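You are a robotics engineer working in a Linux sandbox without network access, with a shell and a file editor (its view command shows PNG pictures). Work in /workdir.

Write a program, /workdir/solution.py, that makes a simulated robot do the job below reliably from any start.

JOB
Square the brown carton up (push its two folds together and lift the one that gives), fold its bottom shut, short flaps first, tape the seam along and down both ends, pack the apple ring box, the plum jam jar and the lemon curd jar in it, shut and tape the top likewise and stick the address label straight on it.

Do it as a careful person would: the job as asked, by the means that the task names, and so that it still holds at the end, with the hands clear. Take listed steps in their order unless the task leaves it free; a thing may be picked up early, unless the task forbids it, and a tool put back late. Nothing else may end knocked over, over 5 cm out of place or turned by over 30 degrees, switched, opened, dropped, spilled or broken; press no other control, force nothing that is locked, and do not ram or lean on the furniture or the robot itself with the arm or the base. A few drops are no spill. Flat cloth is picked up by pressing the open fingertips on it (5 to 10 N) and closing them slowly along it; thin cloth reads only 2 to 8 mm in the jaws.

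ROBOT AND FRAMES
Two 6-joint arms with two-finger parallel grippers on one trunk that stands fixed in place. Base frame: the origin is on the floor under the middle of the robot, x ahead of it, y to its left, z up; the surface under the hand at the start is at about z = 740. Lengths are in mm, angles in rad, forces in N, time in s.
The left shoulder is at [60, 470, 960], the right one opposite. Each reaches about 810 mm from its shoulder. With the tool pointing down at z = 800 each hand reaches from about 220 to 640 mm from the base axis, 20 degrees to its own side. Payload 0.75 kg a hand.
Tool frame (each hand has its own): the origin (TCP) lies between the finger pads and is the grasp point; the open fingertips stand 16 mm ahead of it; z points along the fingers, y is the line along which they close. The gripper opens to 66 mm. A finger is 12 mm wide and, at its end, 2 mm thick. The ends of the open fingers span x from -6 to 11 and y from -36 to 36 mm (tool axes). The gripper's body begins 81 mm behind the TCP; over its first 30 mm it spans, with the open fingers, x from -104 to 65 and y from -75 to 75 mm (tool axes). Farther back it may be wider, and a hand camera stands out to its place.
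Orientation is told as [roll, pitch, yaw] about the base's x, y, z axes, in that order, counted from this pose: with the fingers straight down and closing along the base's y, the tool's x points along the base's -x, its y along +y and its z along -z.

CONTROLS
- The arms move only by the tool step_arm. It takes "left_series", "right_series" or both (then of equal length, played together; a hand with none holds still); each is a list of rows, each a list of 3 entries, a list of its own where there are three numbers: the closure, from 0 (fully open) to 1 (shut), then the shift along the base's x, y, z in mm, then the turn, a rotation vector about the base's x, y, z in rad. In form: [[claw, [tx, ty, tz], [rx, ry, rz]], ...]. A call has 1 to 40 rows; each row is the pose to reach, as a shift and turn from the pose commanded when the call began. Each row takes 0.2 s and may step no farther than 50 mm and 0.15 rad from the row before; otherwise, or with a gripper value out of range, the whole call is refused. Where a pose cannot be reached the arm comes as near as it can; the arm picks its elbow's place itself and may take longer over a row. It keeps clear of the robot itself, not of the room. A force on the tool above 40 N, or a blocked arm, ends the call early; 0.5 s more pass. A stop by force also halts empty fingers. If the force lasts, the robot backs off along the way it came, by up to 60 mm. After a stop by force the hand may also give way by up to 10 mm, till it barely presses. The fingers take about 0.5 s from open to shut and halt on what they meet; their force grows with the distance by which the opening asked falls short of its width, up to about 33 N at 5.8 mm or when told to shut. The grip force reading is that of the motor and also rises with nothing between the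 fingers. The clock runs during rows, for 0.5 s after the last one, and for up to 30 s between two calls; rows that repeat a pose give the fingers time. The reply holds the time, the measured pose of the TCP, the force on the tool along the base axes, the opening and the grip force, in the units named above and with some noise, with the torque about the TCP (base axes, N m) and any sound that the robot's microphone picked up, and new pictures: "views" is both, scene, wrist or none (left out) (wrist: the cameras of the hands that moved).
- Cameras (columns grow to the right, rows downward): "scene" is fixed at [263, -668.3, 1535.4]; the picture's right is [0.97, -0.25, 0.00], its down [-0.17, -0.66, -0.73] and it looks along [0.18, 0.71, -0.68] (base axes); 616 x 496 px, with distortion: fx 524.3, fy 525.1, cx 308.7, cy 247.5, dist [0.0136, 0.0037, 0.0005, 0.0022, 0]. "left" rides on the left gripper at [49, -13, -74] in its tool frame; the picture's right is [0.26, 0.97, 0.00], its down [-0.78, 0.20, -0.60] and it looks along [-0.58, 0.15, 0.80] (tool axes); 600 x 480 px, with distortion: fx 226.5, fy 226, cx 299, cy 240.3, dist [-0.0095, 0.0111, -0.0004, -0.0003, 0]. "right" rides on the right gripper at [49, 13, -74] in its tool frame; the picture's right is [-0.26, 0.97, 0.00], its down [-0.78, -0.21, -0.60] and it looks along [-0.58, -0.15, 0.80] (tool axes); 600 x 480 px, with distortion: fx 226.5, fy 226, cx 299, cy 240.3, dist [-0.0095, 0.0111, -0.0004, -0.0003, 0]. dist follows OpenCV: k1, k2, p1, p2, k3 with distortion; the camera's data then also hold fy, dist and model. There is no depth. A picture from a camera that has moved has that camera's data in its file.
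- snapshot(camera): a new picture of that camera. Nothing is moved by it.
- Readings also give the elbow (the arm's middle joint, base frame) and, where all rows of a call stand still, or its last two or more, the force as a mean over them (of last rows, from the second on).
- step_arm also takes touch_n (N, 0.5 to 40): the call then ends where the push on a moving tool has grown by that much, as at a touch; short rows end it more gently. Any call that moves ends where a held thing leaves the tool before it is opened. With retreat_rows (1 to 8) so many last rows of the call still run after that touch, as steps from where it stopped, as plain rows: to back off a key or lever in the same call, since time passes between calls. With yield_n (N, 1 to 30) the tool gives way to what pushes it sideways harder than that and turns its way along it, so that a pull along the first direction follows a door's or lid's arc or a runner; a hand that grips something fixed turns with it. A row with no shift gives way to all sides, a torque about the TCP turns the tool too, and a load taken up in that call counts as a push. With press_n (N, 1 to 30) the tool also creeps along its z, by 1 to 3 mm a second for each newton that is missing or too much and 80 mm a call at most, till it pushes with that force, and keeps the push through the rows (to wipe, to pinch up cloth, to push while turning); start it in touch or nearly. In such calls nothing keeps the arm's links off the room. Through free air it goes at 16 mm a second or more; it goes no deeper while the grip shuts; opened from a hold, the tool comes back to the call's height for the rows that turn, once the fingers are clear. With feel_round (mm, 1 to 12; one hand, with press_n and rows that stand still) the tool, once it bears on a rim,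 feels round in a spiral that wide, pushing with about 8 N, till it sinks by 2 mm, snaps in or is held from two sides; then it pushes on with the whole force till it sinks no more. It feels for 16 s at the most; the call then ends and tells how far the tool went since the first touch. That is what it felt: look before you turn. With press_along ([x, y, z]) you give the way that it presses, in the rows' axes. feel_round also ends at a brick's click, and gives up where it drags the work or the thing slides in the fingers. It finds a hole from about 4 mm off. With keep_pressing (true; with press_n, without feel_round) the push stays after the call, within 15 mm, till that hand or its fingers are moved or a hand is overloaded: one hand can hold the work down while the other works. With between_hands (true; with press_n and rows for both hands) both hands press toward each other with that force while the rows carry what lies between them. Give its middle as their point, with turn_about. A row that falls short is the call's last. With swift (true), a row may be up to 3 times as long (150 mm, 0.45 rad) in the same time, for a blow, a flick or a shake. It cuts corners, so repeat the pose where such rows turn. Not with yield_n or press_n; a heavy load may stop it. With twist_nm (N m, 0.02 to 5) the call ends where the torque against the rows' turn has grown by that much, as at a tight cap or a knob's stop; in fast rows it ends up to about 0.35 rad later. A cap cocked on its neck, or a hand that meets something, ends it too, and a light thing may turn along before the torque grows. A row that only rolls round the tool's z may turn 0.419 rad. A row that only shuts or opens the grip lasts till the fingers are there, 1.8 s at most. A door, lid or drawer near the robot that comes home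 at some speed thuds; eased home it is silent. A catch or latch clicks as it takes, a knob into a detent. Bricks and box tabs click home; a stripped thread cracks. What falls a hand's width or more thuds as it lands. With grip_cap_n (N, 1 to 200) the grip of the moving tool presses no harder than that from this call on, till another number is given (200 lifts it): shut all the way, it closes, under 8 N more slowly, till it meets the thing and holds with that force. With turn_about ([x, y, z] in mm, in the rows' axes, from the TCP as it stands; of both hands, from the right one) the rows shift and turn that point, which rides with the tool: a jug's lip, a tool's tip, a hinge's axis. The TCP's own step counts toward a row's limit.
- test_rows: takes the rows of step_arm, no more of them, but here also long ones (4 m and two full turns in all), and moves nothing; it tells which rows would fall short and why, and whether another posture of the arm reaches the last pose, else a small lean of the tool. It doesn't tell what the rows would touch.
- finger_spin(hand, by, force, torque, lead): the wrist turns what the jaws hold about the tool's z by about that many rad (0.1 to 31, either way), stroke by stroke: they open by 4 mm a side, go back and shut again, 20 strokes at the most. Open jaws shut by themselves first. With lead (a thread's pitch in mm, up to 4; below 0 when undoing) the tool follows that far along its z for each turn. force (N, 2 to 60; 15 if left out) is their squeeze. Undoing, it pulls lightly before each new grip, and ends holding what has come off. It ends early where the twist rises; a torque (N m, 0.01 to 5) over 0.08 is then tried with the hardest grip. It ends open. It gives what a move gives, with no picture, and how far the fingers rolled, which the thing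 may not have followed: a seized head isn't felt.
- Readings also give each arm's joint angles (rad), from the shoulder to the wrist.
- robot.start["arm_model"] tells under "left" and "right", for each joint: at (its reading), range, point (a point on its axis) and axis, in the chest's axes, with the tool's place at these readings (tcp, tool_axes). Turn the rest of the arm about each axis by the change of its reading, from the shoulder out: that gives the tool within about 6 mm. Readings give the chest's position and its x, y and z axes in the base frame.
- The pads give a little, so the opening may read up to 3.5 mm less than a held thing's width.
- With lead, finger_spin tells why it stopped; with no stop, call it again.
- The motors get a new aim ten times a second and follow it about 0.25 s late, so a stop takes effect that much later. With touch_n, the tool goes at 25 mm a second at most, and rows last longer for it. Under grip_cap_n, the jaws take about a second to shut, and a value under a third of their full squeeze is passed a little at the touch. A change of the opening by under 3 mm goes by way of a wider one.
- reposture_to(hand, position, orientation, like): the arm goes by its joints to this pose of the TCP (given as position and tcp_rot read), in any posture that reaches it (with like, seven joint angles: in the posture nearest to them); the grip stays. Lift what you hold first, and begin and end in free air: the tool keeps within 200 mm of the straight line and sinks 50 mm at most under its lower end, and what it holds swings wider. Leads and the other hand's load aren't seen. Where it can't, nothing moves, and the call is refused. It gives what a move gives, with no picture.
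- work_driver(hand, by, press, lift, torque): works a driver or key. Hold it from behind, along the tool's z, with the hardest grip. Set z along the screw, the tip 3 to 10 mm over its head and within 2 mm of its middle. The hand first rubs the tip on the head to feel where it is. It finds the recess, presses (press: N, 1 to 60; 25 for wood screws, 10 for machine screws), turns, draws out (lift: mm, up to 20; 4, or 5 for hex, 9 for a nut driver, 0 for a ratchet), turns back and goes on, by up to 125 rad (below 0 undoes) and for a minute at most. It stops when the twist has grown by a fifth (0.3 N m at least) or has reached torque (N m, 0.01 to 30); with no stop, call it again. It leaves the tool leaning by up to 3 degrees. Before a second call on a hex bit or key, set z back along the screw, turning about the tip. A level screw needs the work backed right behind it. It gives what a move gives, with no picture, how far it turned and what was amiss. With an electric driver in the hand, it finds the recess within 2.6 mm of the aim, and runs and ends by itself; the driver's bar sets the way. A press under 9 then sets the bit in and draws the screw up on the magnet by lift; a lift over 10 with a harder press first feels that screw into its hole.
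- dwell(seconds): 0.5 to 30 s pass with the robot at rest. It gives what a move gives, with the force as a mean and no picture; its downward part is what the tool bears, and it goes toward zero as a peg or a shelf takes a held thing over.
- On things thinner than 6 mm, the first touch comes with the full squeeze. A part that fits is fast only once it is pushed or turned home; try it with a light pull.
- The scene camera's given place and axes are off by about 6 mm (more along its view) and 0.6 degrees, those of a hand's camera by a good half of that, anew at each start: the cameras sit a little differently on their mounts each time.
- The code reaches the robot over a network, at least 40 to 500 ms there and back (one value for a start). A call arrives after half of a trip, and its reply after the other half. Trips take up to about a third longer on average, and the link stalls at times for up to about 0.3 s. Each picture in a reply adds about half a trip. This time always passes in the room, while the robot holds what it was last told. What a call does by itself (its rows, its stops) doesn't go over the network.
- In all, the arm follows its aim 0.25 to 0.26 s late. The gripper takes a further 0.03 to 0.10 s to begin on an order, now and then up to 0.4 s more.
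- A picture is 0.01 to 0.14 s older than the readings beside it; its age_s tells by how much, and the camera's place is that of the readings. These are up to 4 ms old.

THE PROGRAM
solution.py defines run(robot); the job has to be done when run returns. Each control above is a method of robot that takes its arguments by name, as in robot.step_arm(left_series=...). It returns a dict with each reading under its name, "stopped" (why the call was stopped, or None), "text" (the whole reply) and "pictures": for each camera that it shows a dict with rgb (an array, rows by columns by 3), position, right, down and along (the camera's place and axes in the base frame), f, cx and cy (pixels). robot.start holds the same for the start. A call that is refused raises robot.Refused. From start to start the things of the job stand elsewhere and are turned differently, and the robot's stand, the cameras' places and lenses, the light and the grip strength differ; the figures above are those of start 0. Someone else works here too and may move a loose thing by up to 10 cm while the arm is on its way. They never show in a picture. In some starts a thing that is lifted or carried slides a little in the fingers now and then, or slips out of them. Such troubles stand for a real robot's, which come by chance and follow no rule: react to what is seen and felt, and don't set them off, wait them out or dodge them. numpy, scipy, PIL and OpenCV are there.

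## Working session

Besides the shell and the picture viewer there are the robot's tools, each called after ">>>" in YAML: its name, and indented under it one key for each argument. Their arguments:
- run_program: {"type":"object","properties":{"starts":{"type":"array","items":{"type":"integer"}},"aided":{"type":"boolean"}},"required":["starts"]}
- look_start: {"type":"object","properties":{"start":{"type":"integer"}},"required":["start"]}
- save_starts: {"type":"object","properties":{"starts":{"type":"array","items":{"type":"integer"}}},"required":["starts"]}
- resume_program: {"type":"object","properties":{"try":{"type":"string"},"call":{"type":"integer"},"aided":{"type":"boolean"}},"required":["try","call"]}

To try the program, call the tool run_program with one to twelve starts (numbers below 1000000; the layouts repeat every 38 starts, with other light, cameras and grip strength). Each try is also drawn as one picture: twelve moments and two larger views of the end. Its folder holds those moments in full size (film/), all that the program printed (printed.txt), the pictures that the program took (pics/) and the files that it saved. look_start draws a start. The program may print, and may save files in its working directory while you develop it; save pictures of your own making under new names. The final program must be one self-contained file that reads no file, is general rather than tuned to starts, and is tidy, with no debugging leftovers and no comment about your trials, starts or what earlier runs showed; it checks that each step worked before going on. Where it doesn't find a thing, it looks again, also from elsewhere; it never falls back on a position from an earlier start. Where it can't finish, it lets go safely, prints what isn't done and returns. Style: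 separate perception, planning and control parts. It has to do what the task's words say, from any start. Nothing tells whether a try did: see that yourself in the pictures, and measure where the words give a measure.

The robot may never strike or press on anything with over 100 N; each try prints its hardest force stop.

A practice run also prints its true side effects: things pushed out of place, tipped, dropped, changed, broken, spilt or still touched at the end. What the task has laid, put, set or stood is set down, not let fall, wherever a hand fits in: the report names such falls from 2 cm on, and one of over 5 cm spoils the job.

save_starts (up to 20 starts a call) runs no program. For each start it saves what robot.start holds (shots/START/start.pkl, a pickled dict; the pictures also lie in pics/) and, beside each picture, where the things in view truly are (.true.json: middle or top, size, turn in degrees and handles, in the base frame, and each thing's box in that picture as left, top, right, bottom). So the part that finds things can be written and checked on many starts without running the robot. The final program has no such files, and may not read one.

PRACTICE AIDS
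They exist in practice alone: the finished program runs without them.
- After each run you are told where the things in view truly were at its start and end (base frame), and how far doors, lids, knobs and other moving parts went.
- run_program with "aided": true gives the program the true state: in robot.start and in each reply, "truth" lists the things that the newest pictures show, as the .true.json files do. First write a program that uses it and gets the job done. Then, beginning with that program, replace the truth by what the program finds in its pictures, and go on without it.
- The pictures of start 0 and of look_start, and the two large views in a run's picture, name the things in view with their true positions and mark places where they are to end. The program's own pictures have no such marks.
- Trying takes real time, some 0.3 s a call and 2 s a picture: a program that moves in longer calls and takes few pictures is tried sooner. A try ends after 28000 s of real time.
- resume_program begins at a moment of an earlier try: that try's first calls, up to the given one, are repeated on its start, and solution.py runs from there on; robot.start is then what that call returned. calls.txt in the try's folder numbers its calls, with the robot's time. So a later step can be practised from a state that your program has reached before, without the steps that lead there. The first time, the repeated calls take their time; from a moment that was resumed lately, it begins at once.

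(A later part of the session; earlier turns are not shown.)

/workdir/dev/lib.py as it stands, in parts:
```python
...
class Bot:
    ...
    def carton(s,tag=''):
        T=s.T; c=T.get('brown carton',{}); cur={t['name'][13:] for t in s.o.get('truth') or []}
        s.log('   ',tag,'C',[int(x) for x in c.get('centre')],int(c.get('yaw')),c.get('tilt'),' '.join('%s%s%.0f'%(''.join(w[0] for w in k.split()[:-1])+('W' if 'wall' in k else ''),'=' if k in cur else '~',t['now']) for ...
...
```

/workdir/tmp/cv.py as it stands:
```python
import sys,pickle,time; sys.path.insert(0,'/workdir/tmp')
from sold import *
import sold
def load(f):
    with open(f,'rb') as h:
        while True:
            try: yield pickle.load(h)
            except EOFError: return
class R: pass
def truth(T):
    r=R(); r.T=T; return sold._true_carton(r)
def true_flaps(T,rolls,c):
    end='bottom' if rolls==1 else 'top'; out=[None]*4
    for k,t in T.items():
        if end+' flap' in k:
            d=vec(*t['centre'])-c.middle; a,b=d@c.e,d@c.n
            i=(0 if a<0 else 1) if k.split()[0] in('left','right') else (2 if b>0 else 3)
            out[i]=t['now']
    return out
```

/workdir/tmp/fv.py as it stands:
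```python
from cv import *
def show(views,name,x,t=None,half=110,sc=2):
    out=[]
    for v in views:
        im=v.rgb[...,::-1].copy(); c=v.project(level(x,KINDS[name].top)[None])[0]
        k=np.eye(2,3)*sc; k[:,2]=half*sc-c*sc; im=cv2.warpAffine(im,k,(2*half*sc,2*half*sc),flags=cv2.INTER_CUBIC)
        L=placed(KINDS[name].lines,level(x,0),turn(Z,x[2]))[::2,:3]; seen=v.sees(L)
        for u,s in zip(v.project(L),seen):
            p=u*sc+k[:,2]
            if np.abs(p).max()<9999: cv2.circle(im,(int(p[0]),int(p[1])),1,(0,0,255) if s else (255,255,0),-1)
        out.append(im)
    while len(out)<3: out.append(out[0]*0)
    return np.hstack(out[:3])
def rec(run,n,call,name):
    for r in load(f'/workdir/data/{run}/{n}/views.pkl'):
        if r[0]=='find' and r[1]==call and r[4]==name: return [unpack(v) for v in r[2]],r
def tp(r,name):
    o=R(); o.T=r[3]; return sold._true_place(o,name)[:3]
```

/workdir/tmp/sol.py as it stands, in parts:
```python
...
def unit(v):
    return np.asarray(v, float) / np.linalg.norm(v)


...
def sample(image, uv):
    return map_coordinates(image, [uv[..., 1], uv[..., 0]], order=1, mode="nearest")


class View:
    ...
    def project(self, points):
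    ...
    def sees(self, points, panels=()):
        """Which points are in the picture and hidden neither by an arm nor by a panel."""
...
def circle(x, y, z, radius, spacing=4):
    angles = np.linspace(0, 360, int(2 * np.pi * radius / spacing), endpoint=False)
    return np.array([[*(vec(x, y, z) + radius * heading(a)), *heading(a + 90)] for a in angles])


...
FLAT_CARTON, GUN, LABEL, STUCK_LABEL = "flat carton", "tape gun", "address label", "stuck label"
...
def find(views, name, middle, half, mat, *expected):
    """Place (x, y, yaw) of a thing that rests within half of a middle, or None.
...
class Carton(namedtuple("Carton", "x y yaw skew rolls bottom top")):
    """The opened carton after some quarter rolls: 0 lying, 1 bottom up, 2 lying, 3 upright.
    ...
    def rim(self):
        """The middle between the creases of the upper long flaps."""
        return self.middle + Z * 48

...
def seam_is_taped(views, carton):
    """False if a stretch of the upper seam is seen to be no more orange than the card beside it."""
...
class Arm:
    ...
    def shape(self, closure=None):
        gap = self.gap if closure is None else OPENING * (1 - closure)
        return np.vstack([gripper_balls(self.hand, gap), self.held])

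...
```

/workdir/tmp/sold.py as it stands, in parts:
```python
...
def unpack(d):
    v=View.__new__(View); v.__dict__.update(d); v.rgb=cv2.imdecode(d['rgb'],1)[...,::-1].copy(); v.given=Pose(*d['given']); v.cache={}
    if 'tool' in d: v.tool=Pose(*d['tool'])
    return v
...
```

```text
truly, at the start (base frame, mm): brown carton middle [453.0, -186.0, 744.0], turned -66.0 degrees; apple ring box middle [318.0, 18.0, 773.0], turned 104.0 degrees; brown carton inside top [414.0, -203.0, 825.0], turned -66.0 degrees; plum jam jar middle [543.0, 17.0, 777.0], turned -117.0 degrees; lemon curd jar middle [352.0, 218.0, 775.0], turned -58.0 degrees; address label middle [481.0, 143.0, 815.0], turned -65.0 degrees; brown carton left bottom flap middle [365.0, -197.0, 750.0], turned to 0.0 degrees (shut 90.0, open 0.0); brown carton front bottom flap middle [372.0, -222.0, 744.0], turned to 0.0 degrees (shut 90.0, open 0.0); brown carton left wall middle [442.0, -163.0, 750.0], turned to 2.0 degrees (shut 90.0, open 0.0); brown carton back bottom flap middle [437.0, -368.0, 753.0], turned to 0.0 degrees (shut 90.0, open 0.0); brown carton left top flap middle [520.0, -128.0, 750.0], turned to 0.0 degrees (shut 90.0, open 0.0); brown carton back wall middle [518.0, -332.0, 753.0], turned to 178.0 degrees (shut 90.0, open 0.0); brown carton front top flap middle [534.0, -149.0, 744.0], turned to 0.0 degrees (shut 90.0, open 0.0); label feeder middle [505.0, 154.0, 777.0], turned -65.0 degrees; brown carton back top flap middle [599.0, -295.0, 753.0], turned to 0.0 degrees (shut 90.0, open 0.0); blue tape gun middle [490.0, -551.0, 769.0], turned 10.0 degrees
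truly, at the end (base frame, mm): brown carton middle [290.0, 3.0, 872.0], turned 175.0 degrees; apple ring box middle [318.0, 114.0, 771.0], turned -180.0 degrees; brown carton inside top [281.0, -79.0, 913.0], turned 175.0 degrees; plum jam jar middle [562.0, 48.0, 775.0], turned -136.0 degrees; lemon curd jar middle [352.0, 218.0, 775.0], turned -58.0 degrees; address label middle [481.0, 143.0, 815.0], turned -65.0 degrees; brown carton left bottom flap middle [350.0, -86.0, 919.0], turned to 88.9 degrees (shut 90.0, open 0.0); brown carton back bottom flap middle [282.0, -127.0, 942.0], turned to 57.1 degrees (shut 90.0, open 0.0); blue tape gun middle [492.0, -554.0, 769.0], turned 10.0 degrees; brown carton left wall middle [392.0, -88.0, 875.0], turned to 92.1 degrees (shut 90.0, open 0.0); brown carton front bottom flap middle [284.0, -37.0, 930.0], turned to 75.9 degrees (shut 90.0, open 0.0); brown carton back wall middle [282.0, -161.0, 871.0], turned to 87.8 degrees (shut 90.0, open 0.0); brown carton right bottom flap middle [219.0, -72.0, 914.0], turned to 89.4 degrees (shut 90.0, open 0.0); brown carton left top flap middle [395.0, -88.0, 790.0], turned to 0.0 degrees (shut 90.0, open 0.0); brown carton right wall middle [180.0, -70.0, 868.0], turned to 92.1 degrees (shut 90.0, open 0.0); brown carton front top flap middle [293.0, 1.0, 783.0], turned to 2.0 degrees (shut 90.0, open 0.0)
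truly, parts that move: brown carton left bottom flap turns from 90 (shut) to 0 (open) degrees: 0 at the start, 0 to 109 on the way, 88.9 at the end; brown carton front bottom flap turns from 90 (shut) to 0 (open) degrees: 0 at the start, 0 to 90.3 on the way, 75.9 at the end; brown carton left wall turns from 90 (shut) to 0 (open) degrees: 2 at the start, 2 to 135 on the way, 92.1 at the end; brown carton back bottom flap turns from 90 (shut) to 0 (open) degrees: 0 at the start, -5.1 to 90.3 on the way, 57.1 at the end; brown carton left top flap turns from 90 (shut) to 0 (open) degrees: 0 at the start, 0 to 0 on the way, 0 at the end; brown carton back wall turns from 90 (shut) to 0 (open) degrees: 178 at the start, 45 to 178 on the way, 87.8 at the end; brown carton front top flap turns from 90 (shut) to 0 (open) degrees: 0 at the start, -1.5 to 5.9 on the way, 2 at the end; brown carton back top flap turns from 90 (shut) to 0 (open) degrees: 0 at the start, -0.3 to 6.2 on the way, 2.2 at the end
FAIL 5 #525 the tape does not run unbroken from end to end tape:2262/require:1639

start 109: the program ran to its end; ended at 1461 s after 751 calls; force stops 0; side effects: pc label is still touched; picture: runs/077_start109/film.png
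truly, at the start (base frame, mm): brown carton middle [422.0, -150.0, 744.0], turned -76.0 degrees; apple ring box middle [453.0, 34.0, 771.0], turned 0.0 degrees; brown carton inside top [381.0, -160.0, 825.0], turned -76.0 degrees; plum jam jar middle [327.0, 36.0, 775.0], turned -89.0 degrees; lemon curd jar middle [422.0, 126.0, 775.0], turned 135.0 degrees; address label middle [586.0, 140.0, 815.0], turned -78.0 degrees; brown carton left bottom flap middle [334.0, -146.0, 750.0], turned to 0.0 degrees (shut 90.0, open 0.0); brown carton left wall middle [416.0, -125.0, 750.0], turned to 2.0 degrees (shut 90.0, open 0.0); brown carton front bottom flap middle [336.0, -171.0, 744.0], turned to 0.0 degrees (shut 90.0, open 0.0); brown carton left top flap middle [498.0, -105.0, 750.0], turned to 0.0 degrees (shut 90.0, open 0.0); brown carton back bottom flap middle [375.0, -327.0, 753.0], turned to 0.0 degrees (shut 90.0, open 0.0); brown carton back wall middle [461.0, -305.0, 753.0], turned to 178.0 degrees (shut 90.0, open 0.0); brown carton front top flap middle [508.0, -128.0, 744.0], turned to 0.0 degrees (shut 90.0, open 0.0); brown carton right bottom flap middle [385.0, -350.0, 747.0], turned to -0.0 degrees (shut 90.0, open 0.0); brown carton right wall middle [467.0, -329.0, 747.0], turned to 2.0 degrees (shut 90.0, open 0.0); brown carton back top flap middle [547.0, -283.0, 753.0], turned to 0.0 degrees (shut 90.0, open 0.0)
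truly, at the end (base frame, mm): brown carton middle [476.0, 15.0, 792.0], turned -31.0 degrees; address label middle [154.0, 90.0, 69.0], turned 33.0 degrees; brown carton back top flap middle [418.0, -93.0, 840.0], turned to 90.0 degrees (shut 90.0, open 0.0); brown carton back wall middle [397.0, -128.0, 792.0], turned to 92.3 degrees (shut 90.0, open 0.0); brown carton left wall middle [345.0, -1.0, 792.0], turned to 87.7 degrees (shut 90.0, open 0.0); brown carton left top flap middle [381.0, -21.0, 836.0], turned to 90.0 degrees (shut 90.0, open 0.0); brown carton front top flap middle [455.0, -19.0, 840.0], turned to 90.3 degrees (shut 90.0, open 0.0); brown carton right top flap middle [493.0, -92.0, 836.0], turned to 90.0 degrees (shut 90.0, open 0.0)
truly, parts that move: brown carton left bottom flap turns from 90 (shut) to 0 (open) degrees: 0 at the start, 0 to 109.5 on the way, 89.7 at the end; brown carton left wall turns from 90 (shut) to 0 (open) degrees: 2 at the start, 2 to 135 on the way, 87.7 at the end; brown carton front bottom flap turns from 90 (shut) to 0 (open) degrees: 0 at the start, 0 to 90.3 on the way, 90 at the end; brown carton left top flap turns from 90 (shut) to 0 (open) degrees: 0 at the start, 0 to 107 on the way, 90 at the end; brown carton back bottom flap turns from 90 (shut) to 0 (open) degrees: 0 at the start, 0 to 90.3 on the way, 90 at the end; brown carton back wall turns from 90 (shut) to 0 (open) degrees: 178 at the start, 45 to 178 on the way, 92.3 at the end; brown carton front top flap turns from 90 (shut) to 0 (open) degrees: 0 at the start, -2.8 to 90.3 on the way, 90.3 at the end; brown carton right bottom flap turns from 90 (shut) to 0 (open) degrees: -0 at the start, -0 to 108.7 on the way, 89.7 at the end
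FAIL 11 #748 the address label is not to be seen stick_label:2443/take_label:2416/search:1737/require:1639

start 111: the program ran to its end; ended at 1322 s after 644 calls; force stops 0; side effects: pc carton front bottom is still touched; picture: runs/077_start111/film.png
truly, at the start (base frame, mm): brown carton middle [472.0, -98.0, 744.0], turned -83.0 degrees; apple ring box middle [656.0, 109.0, 772.0], turned -88.0 degrees; brown carton inside top [430.0, -103.0, 825.0], turned -83.0 degrees; plum jam jar middle [412.0, 213.0, 775.0], turned 96.0 degrees; lemon curd jar middle [453.0, 112.0, 775.0], turned -170.0 degrees; address label middle [531.0, 257.0, 815.0], turned -92.0 degrees; brown carton left bottom flap middle [385.0, -83.0, 750.0], turned to 0.0 degrees (shut 90.0, open 0.0); brown carton front bottom flap middle [384.0, -108.0, 744.0], turned to 0.0 degrees (shut 90.0, open 0.0); brown carton left wall middle [469.0, -73.0, 750.0], turned to 2.0 degrees (shut 90.0, open 0.0); brown carton back bottom flap middle [403.0, -267.0, 753.0], turned to 0.0 degrees (shut 90.0, open 0.0); brown carton left top flap middle [553.0, -62.0, 750.0], turned to 0.0 degrees (shut 90.0, open 0.0); brown carton back wall middle [491.0, -256.0, 753.0], turned to 178.0 degrees (shut 90.0, open 0.0); brown carton front top flap middle [560.0, -87.0, 744.0], turned to 0.0 degrees (shut 90.0, open 0.0); label feeder middle [557.0, 256.0, 777.0], turned -92.0 degrees; brown carton back top flap middle [580.0, -245.0, 753.0], turned to 0.0 degrees (shut 90.0, open 0.0)
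truly, at the end (base frame, mm): brown carton middle [409.0, -49.0, 871.0], turned 162.0 degrees; apple ring box middle [656.0, 109.0, 772.0], turned -88.0 degrees; brown carton inside top [384.0, -126.0, 913.0], turned 162.0 degrees; plum jam jar middle [412.0, 213.0, 775.0], turned 96.0 degrees; lemon curd jar middle [453.0, 112.0, 775.0], turned -170.0 degrees; address label middle [531.0, 257.0, 815.0], turned -92.0 degrees; brown carton front bottom flap middle [396.0, -87.0, 919.0], turned to 90.2 degrees (shut 90.0, open 0.0); blue tape gun middle [504.0, -497.0, 769.0], turned 2.0 degrees; brown carton right bottom flap middle [317.0, -107.0, 915.0], turned to 89.9 degrees (shut 90.0, open 0.0); brown carton left bottom flap middle [445.0, -144.0, 915.0], turned to 89.9 degrees (shut 90.0, open 0.0); brown carton back bottom flap middle [365.0, -164.0, 920.0], turned to 88.7 degrees (shut 90.0, open 0.0); brown carton right wall middle [279.0, -93.0, 871.0], turned to 87.6 degrees (shut 90.0, open 0.0); brown carton left wall middle [483.0, -158.0, 871.0], turned to 87.6 degrees (shut 90.0, open 0.0); brown carton front top flap middle [408.0, -50.0, 782.0], turned to 1.9 degrees (shut 90.0, open 0.0); brown carton back wall middle [353.0, -202.0, 871.0], turned to 92.4 degrees (shut 90.0, open 0.0); brown carton right top flap middle [279.0, -93.0, 786.0], turned to 0.1 degrees (shut 90.0, open 0.0)
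truly, parts that move: brown carton left bottom flap turns from 90 (shut) to 0 (open) degrees: 0 at the start, 0 to 111.2 on the way, 89.9 at the end; brown carton front bottom flap turns from 90 (shut) to 0 (open) degrees: 0 at the start, 0 to 90.3 on the way, 90.2 at the end; brown carton left wall turns from 90 (shut) to 0 (open) degrees: 2 at the start, 2 to 135 on the way, 87.6 at the end; brown carton back bottom flap turns from 90 (shut) to 0 (open) degrees: 0 at the start, -2.4 to 90.3 on the way, 88.7 at the end; brown carton left top flap turns from 90 (shut) to 0 (open) degrees: 0 at the start, 0 to 0 on the way, 0 at the end; brown carton back wall turns from 90 (shut) to 0 (open) degrees: 178 at the start, 45 to 178 on the way, 92.4 at the end; brown carton front top flap turns from 90 (shut) to 0 (open) degrees: 0 at the start, -2.7 to 9.4 on the way, 1.9 at the end; brown carton back top flap turns from 90 (shut) to 0 (open) degrees: 0 at the start, -1.4 to 5.2 on the way, 3.4 at the end
FAIL 5 #641 the tape does not run unbroken from end to end tape:2262/require:1639
```

```bash
cd /workdir; for d in runs/077_start*; do n=${d##*start}; mkdir -p data/077/$n; cp $d/{log.txt,state.pkl,views.pkl,film.png} data/077/$n/; done; cp -r src tmp/src_077; ls runs/077_start82 runs/077_start82/film; W=170 tmp/L 077_start82 '> stick_label' | head -50
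```

```text
runs/077_start82:
calls.txt
film
film.png
log.txt
pics
printed.txt
solution.py
state.pkl
views.pkl

runs/077_start82/film:
00_0s.png
01_213s.png
02_640s.png
03_834s.png
04_983s.png
05_1062s.png
06_1181s.png
07_1283s.png
08_1437s.png
09_1469s.png
10_1539s.png
11_1588s.png
> stick_label #683 t=1458
 > centre_carton #683 t=1458 25
 carton #686 24 [427 -59 -28 -2] moved [0 0 -0] err [-2.7  0.8  0.2] share 0.79 n 347 (3, S, S) bb=90 fb=90 lb=90 rb=90 bt=90 ft=90 lt=90 rt=90
 < centre_carton  [430 -60 792 -29 90] bb=90 fb=90 lb=90 rb=90 bt=90 ft=90 lt=90 rt=90
 > take_label #686 t=1458
 find #690 address label [469 146 -2] err [-3.3 -0.  -0.3] true [472 146 -2 815 0]
 find #695 address label [468 145 -3] err [-3.9 -0.6 -0.6] true [472 146 -2 815 0]
 #696 take_label:2425 l[402 146 816] m[-1 2 -1] F[-2 2 2] g26 r[171 -218 1031] m[1 -1 -4] F[-0 0 -1] g64
 #697 settle:1448 l[401 150 815] m[-0 -1 0] F[0 -2 1] g26 r[171 -218 1031] m[1 -1 -4] F[-0 0 -1] g64
 #698 settle:1448 l[401 150 814] m[-0 -1 1] F[1 -0 -0] g26 r[171 -218 1031] m[1 -1 -4] F[-0 1 -1] g64
 #699 take_label:2427 l[427 148 816] m[2 -1 -1] F[-2 2 3] g26 r[171 -218 1031] m[1 -1 -4] F[-1 1 -2] g64
 #700 settle:1448 l[429 147 814] m[-1 0 1] F[-2 1 2] g26 r[171 -218 1031] m[1 -1 -4] F[-1 0 -1] g64
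 #701 take_label:2429 l[431 147 822] m[-3 1 -7] F[-10 10 15] g0 r[171 -218 1031] m[1 -1 -4] F[-0 2 -0] g64
 #702 take_label:2431 l[344 153 895] m[-1 -1 -0] F[1 -4 -4] g0 r[171 -218 1031] m[1 -1 -4] F[0 1 -1] g64
 < take_label -20 [430 -60 792 -29 90] bb=90 fb=90 lb=90 rb=90 bt=90 ft=90 lt=90 rt=90
 find #705 address label [487 161 1] err [ 35.5 186.5  29.5] true [452 -25 -28 895 32]
 > take_label #705 t=1503
 find #711 address label False err False true [353 207 -30 983 108]
 find #721 address label False err False true [192 113 128 1038 132]
 find #735 address label False err False true [198 120 144 1036 130]
FAIL the address label is not to be seen stick_label:2443/take_label:2416/search:1737/require:1639
```

```bash
cd /workdir; W=170 tmp/L 077_start109 '> stick_label' | grep -v "take_label:\|settle" | head -30; for n in 96 102; do W=150 tmp/L 077_start$n '> lift_fold' | head -12; grep "find.*flat" data/077/$n/log.txt | tail -2; done
```

```text
> stick_label #696 t=1334
 > centre_carton #696 t=1334 25
 carton #699 24 [434 -57 -31 -2] moved [0 -0 0] err [-2.7 -1.   0.2] share 0.69 n 300 (3, S, S) bb=90 fb=90 lb=90 rb=90 bt=90 ft=90 lt=90 rt=90
 < centre_carton  [436 -56 792 -31 90] bb=90 fb=90 lb=90 rb=90 bt=90 ft=90 lt=90 rt=90
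 > take_label #699 t=1334
 find #703 address label [584 138 12] err [-1.7 -1.9  0.3] true [586 140 12 815 0]
 find #708 address label [582 138 12] err [-4.1 -2.3  0.3] true [586 140 12 815 0]
 < take_label -20 [436 -56 792 -31 90] bb=90 fb=90 lb=90 rb=90 bt=90 ft=90 lt=90 rt=90
 find #717 address label [602 158 16] err [139.7 183.   46.8] true [462 -25 -31 894 33]
 > take_label #717 t=1376
 find #723 address label False err False true [436 178 -25 933 69]
 find #733 address label False err False true [215 155 187 1028 128]
 find #748 address label False err False true [154 89 124 70 142]
 > lift_fold #101 t=301 [401 -164 -98] 6.8 16
 #102 lift_fold:2016 l[431 35 763] m[-2 3 -2] F[-0 1 1] g40 r[371 -359 762] m[2 -1 -0] F[-2 0 2] g40
 #103 lift_fold:2017 l[430 31 741] m[-1 -1 -4] F[-7 8 7] g40 r[375 -357 750] m[-1 2 -1] F[-6 -3 11] g41
 #104 settle:1448 l[430 31 740] m[-1 -1 -4] F[-7 7 8] g40 r[376 -357 750] m[-2 2 -1] F[-2 -6 14] g41
 #105 settle:1448 l[430 31 740] m[-1 -1 -4] F[-6 8 7] g40 r[376 -358 750] m[-2 2 -1] F[-2 -10 18] g41
 txt #106 stops so far: 1, the hardest at 40 N | stopped in row 5 (right hand): the force on the tool passed its limit at 40 N (the readings are from 
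 txt #107 stops so far: 1, the hardest at 40 N
 #107 lift_fold:2019 l[428 26 741] m[0 0 0] F[-0 1 1] g40 r[377 -351 750] m[0 0 0] F[1 1 2] g40
FAIL stopped in row 5 (right hand): the force on the tool passed its limit at 40 N (the readings are from after the stop); the commanded pose is now t
     find #96 flat carton [400 -165 -98] err [-3.9  3.1  0.4] true [404 -168 -98 744 0]
     find #101 flat carton [401 -164 -98] err [-2.9  4.1 -0. ] true [404 -168 -98 744 0]
 > lift_fold #163 t=383 [381 -202 -101] 6.8 16
 #164 lift_fold:2016 l[420 -0 760] m[1 -2 1] F[-2 2 1] g40 r[342 -395 763] m[1 -1 -1] F[-3 0 2] g40
 #165 lift_fold:2017 l[422 -9 743] m[-4 -0 -7] F[-10 13 9] g41 r[345 -393 749] m[-1 2 -1] F[-4 -2 6] g40
 #166 settle:1448 l[423 -9 743] m[-4 -0 -7] F[-8 12 10] g41 r[345 -393 749] m[-1 2 -1] F[-1 -6 10] g40
 #167 settle:1448 l[423 -9 743] m[-4 0 -7] F[-7 12 8] g41 r[345 -393 749] m[-1 2 -1] F[-2 -8 15] g40
 txt #168 stops so far: 1, the hardest at 40 N | stopped in row 5 (right hand): the force on the tool passed its limit at 40 N (the readings are from 
 txt #169 stops so far: 1, the hardest at 40 N
 #169 lift_fold:2019 l[422 -16 744] m[0 0 0] F[3 -3 1] g40 r[344 -390 750] m[0 0 0] F[-0 0 -0] g39
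FAIL stopped in row 5 (right hand): the force on the tool passed its limit at 40 N (the readings are from after the stop); the commanded pose is now t
     find #158 flat carton [381 -201 -101] err [-3.8 -1.2 -0.3] true [385 -200 -101 744 0]
     find #163 flat carton [381 -202 -101] err [-3.8 -2.2 -0.2] true [385 -200 -101 744 0]
```

```bash
cd /workdir; ls runs/077_start102/pics | tail -4; grep "find.*gun" data/077/{96,102}/log.txt | cut -c1-130 | awk 'NR<3||1' | tail -4;  grep -m1 "find.*gun" data/077/96/log.txt; grep " cal" data/077/{96,102}/log.txt | cut -c1-60; cat tmp/grid.py | head -20; cd tmp; cat > a1.py <<'E'
from fv import *
rows=[]
for n,c in (82,705),(109,717):
    vs,r=rec('077',n,c,LABEL); x=find(vs,LABEL,*r[5]); rows.append(show(vs,LABEL,x,half=80,sc=2.5 and 2)[:, :640])
cv2.imwrite('o1.png',np.hstack(rows))
E
python3 a1.py; python3 grid.py o.png 2 1 $(ls ../runs/077_start102/pics/*.png | tail -3 | grep -v left) $(ls ../runs/077_start96/pics/*.png | tail -3 | grep -v left); python3 -c "
import cv2,numpy as np
a=cv2.imread('o.png');b=cv2.imread('o1.png');w=max(a.shape[1],b.shape[1])
cv2.imwrite('o.png',np.vstack([np.pad(x,((0,0),(0,w-x.shape[1]),(0,0))) for x in (a,b)]))"
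```

```text
196_left.json
196_left.png
197_right.json
197_right.png
data/077/102/log.txt:     find #111 tape gun [441 -520 8] err [-1.9 -1.5  0.5] true [443 -518 7 769 0]
data/077/102/log.txt:     find #132 tape gun [441 -520 8] err [-1.9 -1.5  0.5] true [443 -518 7 769 0]
data/077/102/log.txt:     find #153 tape gun [441 -519 8] err [-1.9 -1.5  0.5] true [443 -518 7 769 0]
data/077/102/log.txt:     find #158 tape gun [441 -520 8] err [-1.9 -1.5  0.5] true [443 -518 7 769 0]
     find #40 tape gun [416 -525 24] err [0.5 2.9 0.9] true [416 -528 23 769 0]
data/077/96/log.txt:     cal [ 389.3 -194.6    0. ] [187, 18
data/077/102/log.txt:     cal [ 387.3 -197.9    0. ] [204, 1
#!/usr/bin/env python3
# usage: grid.py out cols scale files...   (wrist pictures are turned upright)
import sys,cv2,numpy as np,os
out,cols,sc=sys.argv[1],int(sys.argv[2]),float(sys.argv[3])
ims=[]
for f in sys.argv[4:]:
    im=cv2.imread(f)
    if im is None: print('missing',f); continue
    b=os.path.basename(f)
    if ('_left' in b or '_right' in b): im=im[::-1,::-1].copy()
    im=cv2.resize(im,None,fx=sc,fy=sc,interpolation=cv2.INTER_CUBIC if sc>1 else cv2.INTER_AREA)
    cv2.putText(im,b[:-4],(4,16),0,0.55,(0,255,255),1,cv2.LINE_AA)
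    ims.append(im)
H=max(i.shape[0] for i in ims);W=max(i.shape[1] for i in ims)
ims=[cv2.copyMakeBorder(i,0,H-i.shape[0],0,W-i.shape[1],0) for i in ims]
while len(ims)%cols: ims.append(np.zeros_like(ims[0]))
cv2.imwrite(out,np.vstack([np.hstack(ims[k:k+cols]) for k in range(0,len(ims),cols)]))
```

View /workdir/tmp/o.png

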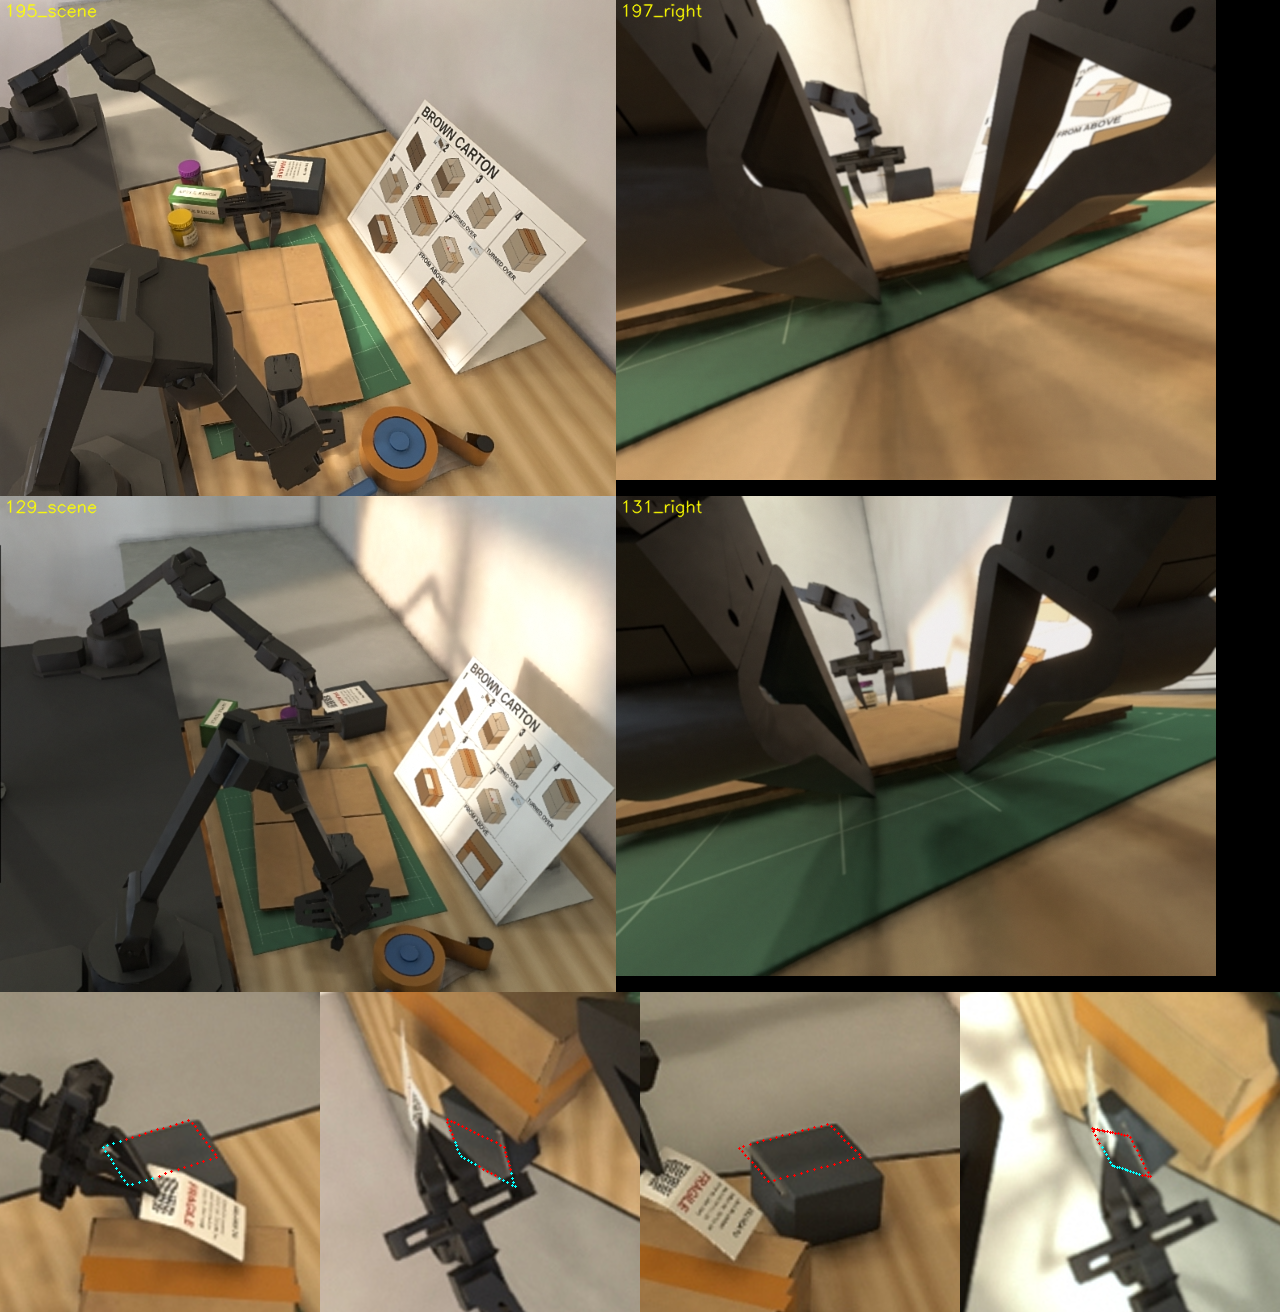

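```bash
cd /workdir; for n in 92 104 111; do echo "--- $n"; W=150 tmp/L 077_start$n '> hand_over' | grep -v "~\|roll_to\|reach_for_\|take_gun:\|settle\|> roll_along\|put_gun_ba:\|lower\|find #\|step_aside\|run_tape:\|> take_gun\|> put_gun\|> run_tape\|< take_gun\|< put_gun" | sed "s/'rip', //g; s/array//g" | cut -c1-130 | head -${H:-26}; done
```

```text
--- 92
 > hand_over #206 t=450
 carton #209 24 [364 -108 -20 -2] moved [4 12 0] err [-2.1  2.7 -0.5] share 0.74 n 169 (1, S, O) bb=90 fb=90 lb=90 rb=90 ft=11
 #210 hand_over:2234 l[375 -32 971] m[-0 -0 2] F[2 -1 -3] g66 r[349 -153 928] m[-1 -0 -3] F[-1 -2 17] g40
 #211 hand_over:2236 l[350 -58 1010] m[-0 1 2] F[2 -7 0] g66 r[349 -153 928] m[-1 -0 -3] F[-0 -3 18] g40
 #212 hand_over:2238 l[343 -71 979] m[0 -1 4] F[-1 2 1] g66 r[349 -153 928] m[-1 -0 -3] F[-0 -3 16] g40
 #213 hand_over:2238 l[340 -87 955] m[-2 -1 -0] F[-1 6 2] g66 r[349 -153 928] m[-1 -0 -3] F[-0 -3 17] g40
 #214 hand_over:2238 l[338 -98 936] m[-4 -1 -4] F[-2 6 4] g66 r[349 -153 928] m[-1 -0 -3] F[-1 -3 18] g40
 #215 hand_over:2240 l[332 -101 927] m[1 2 -5] F[-1 2 22] g66 r[348 -152 928] m[-0 -1 -3] F[-1 -2 17] g40
 #216 hand_over:2241 l[328 -103 927] m[6 4 -5] F[-2 1 22] g66 r[331 -192 999] m[4 1 6] F[1 0 -4] g41
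 < hand_over  [362 -113 871 -20 90] bb=90 fb=90 lb=90 rb=90 bt=3 ft=11
< fold_shut  [362 -113 871 -20 90] bb=90 fb=90 lb=90 rb=90 bt=3 ft=11
== 5 tape the bottom #216 t=466 real=1006
> tape #216 t=466
 in hand #228 (([-1.8, -0.2,  1.1]), ([-0.4, -5.1,  0.1])) centre [-1 -0 -2] roller w -3.6
 in hand #231 (([ 0.8, -0.5,  0.7]), ([ 0.4, -0.4, -0.1])) centre [-1 1 -0] roller w -1.3
 carton #234 24 [360 -111 -20 -3] moved [-5 -3 1] err [-3.   2.3  0.3] share 0.81 n 100 (1, S, O) bb=90 fb=90 lb=90 rb=90 bt=3 ft=
 < roll_along ['rip'] [360 -114 872 -20 90] bb=90 fb=90 lb=90 rb=90 bt=3 ft=11
 in hand #245 (([ 1.3, -0.4,  1.7]), ([0.8, 0.1, 0.2])) centre [-1 1 -0] roller w -1.3
 < roll_along ['rip'] [364 -114 871 -20 90] bb=90 fb=90 lb=90 rb=90 bt=3 ft=11
 < roll_along ['rip'] [363 -112 871 -20 90] bb=90 fb=90 lb=90 rb=90 bt=3 ft=11
 in hand #275 (([ 0.1,  1.2, -0.5]), ([-0.9,  0.8,  0.3])) centre [1 -2 -0] roller w -0.7
 < roll_along ['rip'] [376 -114 871 -20 90] bb=90 fb=90 lb=90 rb=90 bt=3 ft=11
 txt #283 heard: snap
 seam_is_taped #287 False
 < run_tape False [376 -114 871 -14 90] bb=90 fb=90 lb=90 rb=90 bt=3 ft=6
 in hand #288 (([0.4, 2. , 1.9]), ([-4.7, -1. ,  1.9])) centre [1 -2 -0] roller w 0.2
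--- 104
 > hand_over #235 t=565
 carton #238 24 [382 -133 -19 -2] moved [1 1 0] err [ 3.4 -0.5  0.1] share 0.42 n 88 (1, S, O) bb=90 fb=90 lb=90 rb=90 ft=5
 carton #238 45 [380 -132 -19 -2] moved [-1 2 0] err [1.4 0.2 0.1] share 0.42 n 85 (1, S, O) bb=90 fb=90 lb=90 rb=90 ft=5
 #239 hand_over:2234 l[394 -43 970] m[1 -1 2] F[-0 -1 -3] g66 r[370 -168 926] m[-0 0 -1] F[1 -1 15] g39
 #240 hand_over:2236 l[365 -82 1010] m[1 1 1] F[3 -7 0] g66 r[370 -168 926] m[-0 0 -1] F[1 -1 15] g39
 #241 hand_over:2238 l[361 -96 980] m[0 -2 3] F[-1 5 0] g66 r[370 -168 926] m[-0 0 -2] F[2 -0 14] g39
 #242 hand_over:2238 l[357 -113 955] m[-2 -0 -1] F[-2 6 1] g66 r[370 -168 926] m[-0 0 -1] F[1 -0 14] g39
 #243 hand_over:2238 l[354 -124 936] m[-2 -0 -4] F[-2 5 3] g66 r[370 -168 926] m[-0 1 -1] F[1 0 15] g39
 #244 hand_over:2240 l[353 -126 928] m[-1 1 -5] F[0 -2 22] g66 r[370 -168 926] m[-0 1 -1] F[3 -1 13] g39
 #245 hand_over:2241 l[351 -127 928] m[0 2 -5] F[0 -1 22] g66 r[351 -204 999] m[6 -1 6] F[-0 -1 -4] g39
 < hand_over  [378 -135 871 -19 90] bb=90 fb=90 lb=90 rb=90 bt=2 ft=3
< fold_shut  [378 -135 871 -19 90] bb=90 fb=90 lb=90 rb=90 bt=2 ft=3
== 5 tape the bottom #245 t=584 real=1146
> tape #245 t=584
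 in hand #255 (([-3.9, -0.9,  3.7]), ([ 0.3, -6.9, -0.3])) centre [-6 0 1] roller w 1.5
 txt #257 stopped in row 8 (right hand): the held thing left the tool; the commanded pose is now the measured one
 #259 tape:2259 l[352 -128 931] m[-0 4 -9] F[1 -2 4] g66 r[537 -536 877] m[1 1 1] F[1 -0 1] g46
 #260 tape:2260 l[352 -128 932] m[-0 4 -9] F[0 -1 4] g66 r[534 -535 918] m[4 0 9] F[1 1 -3] g46
 in hand #278 (([-4.1, -1.2,  4.8]), ([ 0.3, -7.1, -0.3])) centre [-5 2 1] roller w 0.4
 in hand #281 (([ 1. ,  0.3, -1. ]), ([-0.4, -0.1, -0.2])) centre [-1 -4 2] roller w 2.1
 carton #284 24 [381 -133 -19 -2] moved [-1 -0 0] err [3.5 1.5 0.3] share 0.71 n 152 (1, S, O) bb=80 fb=82 lb=90 rb=90 bt=2 ft=3
 < roll_along [] [339 -119 871 -16 90] bb=79 fb=82 lb=90 rb=90 bt=2
 in hand #295 (([ 0.1, -0.1,  0.3]), ([ 0.3, -0. , -0. ])) centre [-2 -3 1] roller w 0.0
 < roll_along [] [314 -106 871 -16 90] bb=78 fb=82 lb=90 rb=89 bt=2
 < run_tape False [314 -106 871 -16 90] bb=78 fb=82 lb=90 rb=89 bt=2
 in hand #304 (([-0.1, -0.1,  0.2]), ([ 0. ,  0.1, -0.1])) centre [-2 -3 1] roller w 0.7
--- 111
 > hand_over #189 t=436
 carton #192 24 [377 -120 -19 -2] moved [1 5 -1] err [-2.8  1.7 -0.7] share 0.65 n 155 (1, S, O) bb=90 fb=90 lb=90 rb=90 ft=8
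 #193 hand_over:2234 l[385 -35 970] m[1 0 2] F[-1 -0 -3] g66 r[366 -158 927] m[-1 -0 -2] F[2 -1 17] g39
 #194 hand_over:2236 l[361 -69 1011] m[-1 -0 0] F[4 -6 -1] g66 r[366 -158 927] m[-1 -0 -2] F[1 -2 16] g39
 #195 hand_over:2238 l[355 -82 980] m[0 -2 3] F[-3 7 -1] g66 r[366 -158 927] m[-1 -0 -2] F[2 -1 17] g39
 #196 hand_over:2238 l[352 -99 954] m[-2 -1 0] F[-2 7 2] g66 r[366 -158 927] m[-1 -0 -2] F[0 -0 16] g39
 #197 hand_over:2238 l[348 -112 936] m[-2 1 -4] F[-2 6 3] g66 r[366 -158 927] m[-1 -0 -2] F[1 -1 17] g39
 #198 hand_over:2240 l[346 -113 928] m[0 2 -5] F[2 -4 21] g66 r[366 -158 927] m[-1 -0 -2] F[2 -1 15] g39
 #199 hand_over:2241 l[345 -115 928] m[1 3 -6] F[2 -3 23] g66 r[346 -197 997] m[7 1 8] F[0 1 -2] g39
 < hand_over  [378 -126 871 -18 90] bb=90 fb=90 lb=90 rb=90 bt=4 ft=4
< fold_shut  [378 -126 871 -18 90] bb=90 fb=90 lb=90 rb=90 bt=4 ft=4
== 5 tape the bottom #199 t=454 real=923
> tape #199 t=454
 in hand #209 (([-2.7, -0.6,  3. ]), ([-2.3, -6.1, -0.1])) centre [1 -1 0] roller w 0.5
 in hand #213 (([ 0.3,  0.2, -0.4]), ([ 0.6, -0.3, -0.3])) centre [-2 2 -2] roller w -1.2
 carton #216 24 [375 -125 -18 -2] moved [-2 -5 0] err [-2.7  0.4 -0.2] share 0.78 n 170 (1, S, O) bb=90 fb=90 lb=90 rb=90 bt=3 ft=
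 < roll_along ['rip'] [374 -126 872 -18 90] bb=90 fb=90 lb=90 rb=90 bt=3 ft=4
 in hand #227 (([ 0.8, -0.8,  1.2]), ([ 3.1, -0.3,  0.2])) centre [-1 2 -1] roller w 0.1
 < roll_along ['rip'] [378 -126 871 -18 90] bb=90 fb=90 lb=90 rb=90 bt=3 ft=4
 < roll_along ['rip'] [378 -124 871 -18 90] bb=90 fb=90 lb=90 rb=90 bt=3 ft=4
 in hand #257 (([ 0.1,  0.9, -0.7]), ([-1.1,  0.6,  0.1])) centre [1 0 -1] roller w -1.3
 < roll_along ['rip'] [379 -124 871 -18 90] bb=90 fb=90 lb=90 rb=90 bt=3 ft=4
 txt #265 heard: snap
 seam_is_taped #269 False
 < run_tape False [380 -126 871 -18 90] bb=90 fb=90 lb=90 rb=90 bt=3 ft=4
 in hand #270 (([0.7, 3.5, 1.7]), ([-4.3, -0.4,  2.9])) centre [1 0 -1] roller w -0.8
```

```bash
cd /workdir/tmp; cat > a1.py <<'E'
from cv import *
import glob
np.set_printoptions(precision=2,suppress=True,linewidth=200)
def orange(view, points):
    rgb = np.stack([sample(view.rgb[..., k].astype(float), view.project(points)) for k in range(3)])
    return (rgb[0] - rgb[2]) / (rgb.sum(axis=0) + 10)
ims=[]
for f in sorted(glob.glob('/workdir/data/07[27]/*/views.pkl')):
    k=0
    for r in load(f):
        if r[0]!='seam_is_taped': continue
        k+=1
        if k>2: break
        vs=[unpack(v) for v in r[2]]; carton=Carton(*r[4]); ok=seam_is_taped(vs,carton)
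        stretches = carton.rim + Z * 2 + np.arange(-90, 91, 15)[:, None, None] * carton.e
        on, beside = (stretches + np.array(aside)[:, None] * carton.n for aside in ((-12, -6, 6, 12), (-50, -42, 42, 50)))
        s=''
        for view in vs:
            seen = view.sees(on).all(axis=1) & view.sees(beside).any(axis=1) & (unit(view.p - carton.rim)[2] > 0.3)
            if seen.any():
                card = np.median(orange(view, beside)[view.sees(beside)])
                s+=' %s: '%view.name[0]+' '.join('%d'%(100*e) if z else '.' for e,z in zip(np.median(orange(view, on), axis=1) - card,seen))
            if not ok and k==1:
                im=view.rgb[...,::-1].copy()
                for u in view.project(on).reshape(-1,2): cv2.circle(im,(int(u[0]),int(u[1])),1,(255,0,0),-1)
                c=view.project(carton.rim[None])[0]; sc=2 if view.name=='scene' else 1; M=np.eye(2,3)*sc; M[:,2]=200-c*sc
                ims.append(cv2.warpAffine(im,M,(400,400)))
        print(f[14:21],r[1],ok,s)
while len(ims)%4: ims.append(ims[0]*0)
cv2.imwrite('o.png',np.vstack([np.hstack(ims[i:i+4]) for i in range(0,len(ims),4)]))
E
python3 a1.py
```

```text
072/46/ 315 True 
072/51/ 309 True  s: 13 14 16 16 17 17 17 17 17 17 17 17 16
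072/51/ 737 True  s: 16 16 17 18 19 19 18 18 17 17 17 16 16
072/62/ 271 True  s: 15 15 16 17 16 16 16 16 16 16 . . .
072/68/ 275 True  s: . . . . 15 15 14 14 14 13 14 14 14
077/109 265 True  s: 14 14 14 15 15 16 17 20 21 20 18 17 17
077/109 675 True  s: 17 17 16 17 18 18 19 19 21 20 20 20 19
077/111 269 False  s: 4 2 2 1 2 4 . . . . . . .
077/111 381 False  s: 3 2 1 1 2 4 . . . . . . .
077/76/ 272 True  s: 18 18 17 . . . . . . . . . .
077/76/ 646 True  s: . . . . . . . . 11 13 12 13 13
077/80/ 241 True  s: 14 14 14 14 15 16 16 20 20 20 19 17 17
077/80/ 621 True  s: 16 15 16 16 17 18 18 18 19 20 19 19 18
077/82/ 291 True  s: 12 12 15 16 16 17 18 18 18 17 16 16 16
077/82/ 662 True  s: 15 16 17 18 18 18 18 18 18 17 17 16 16
077/92/ 287 False  s: 0 -1 -2 -2 -1 0 0 2 4 6 8 10 11
077/92/ 369 False  s: -2 -2 -1 -1 0 0 2 3 6 8 10 11 11
077/94/ 362 True  s: . . . . . . . . . . . . 11
```

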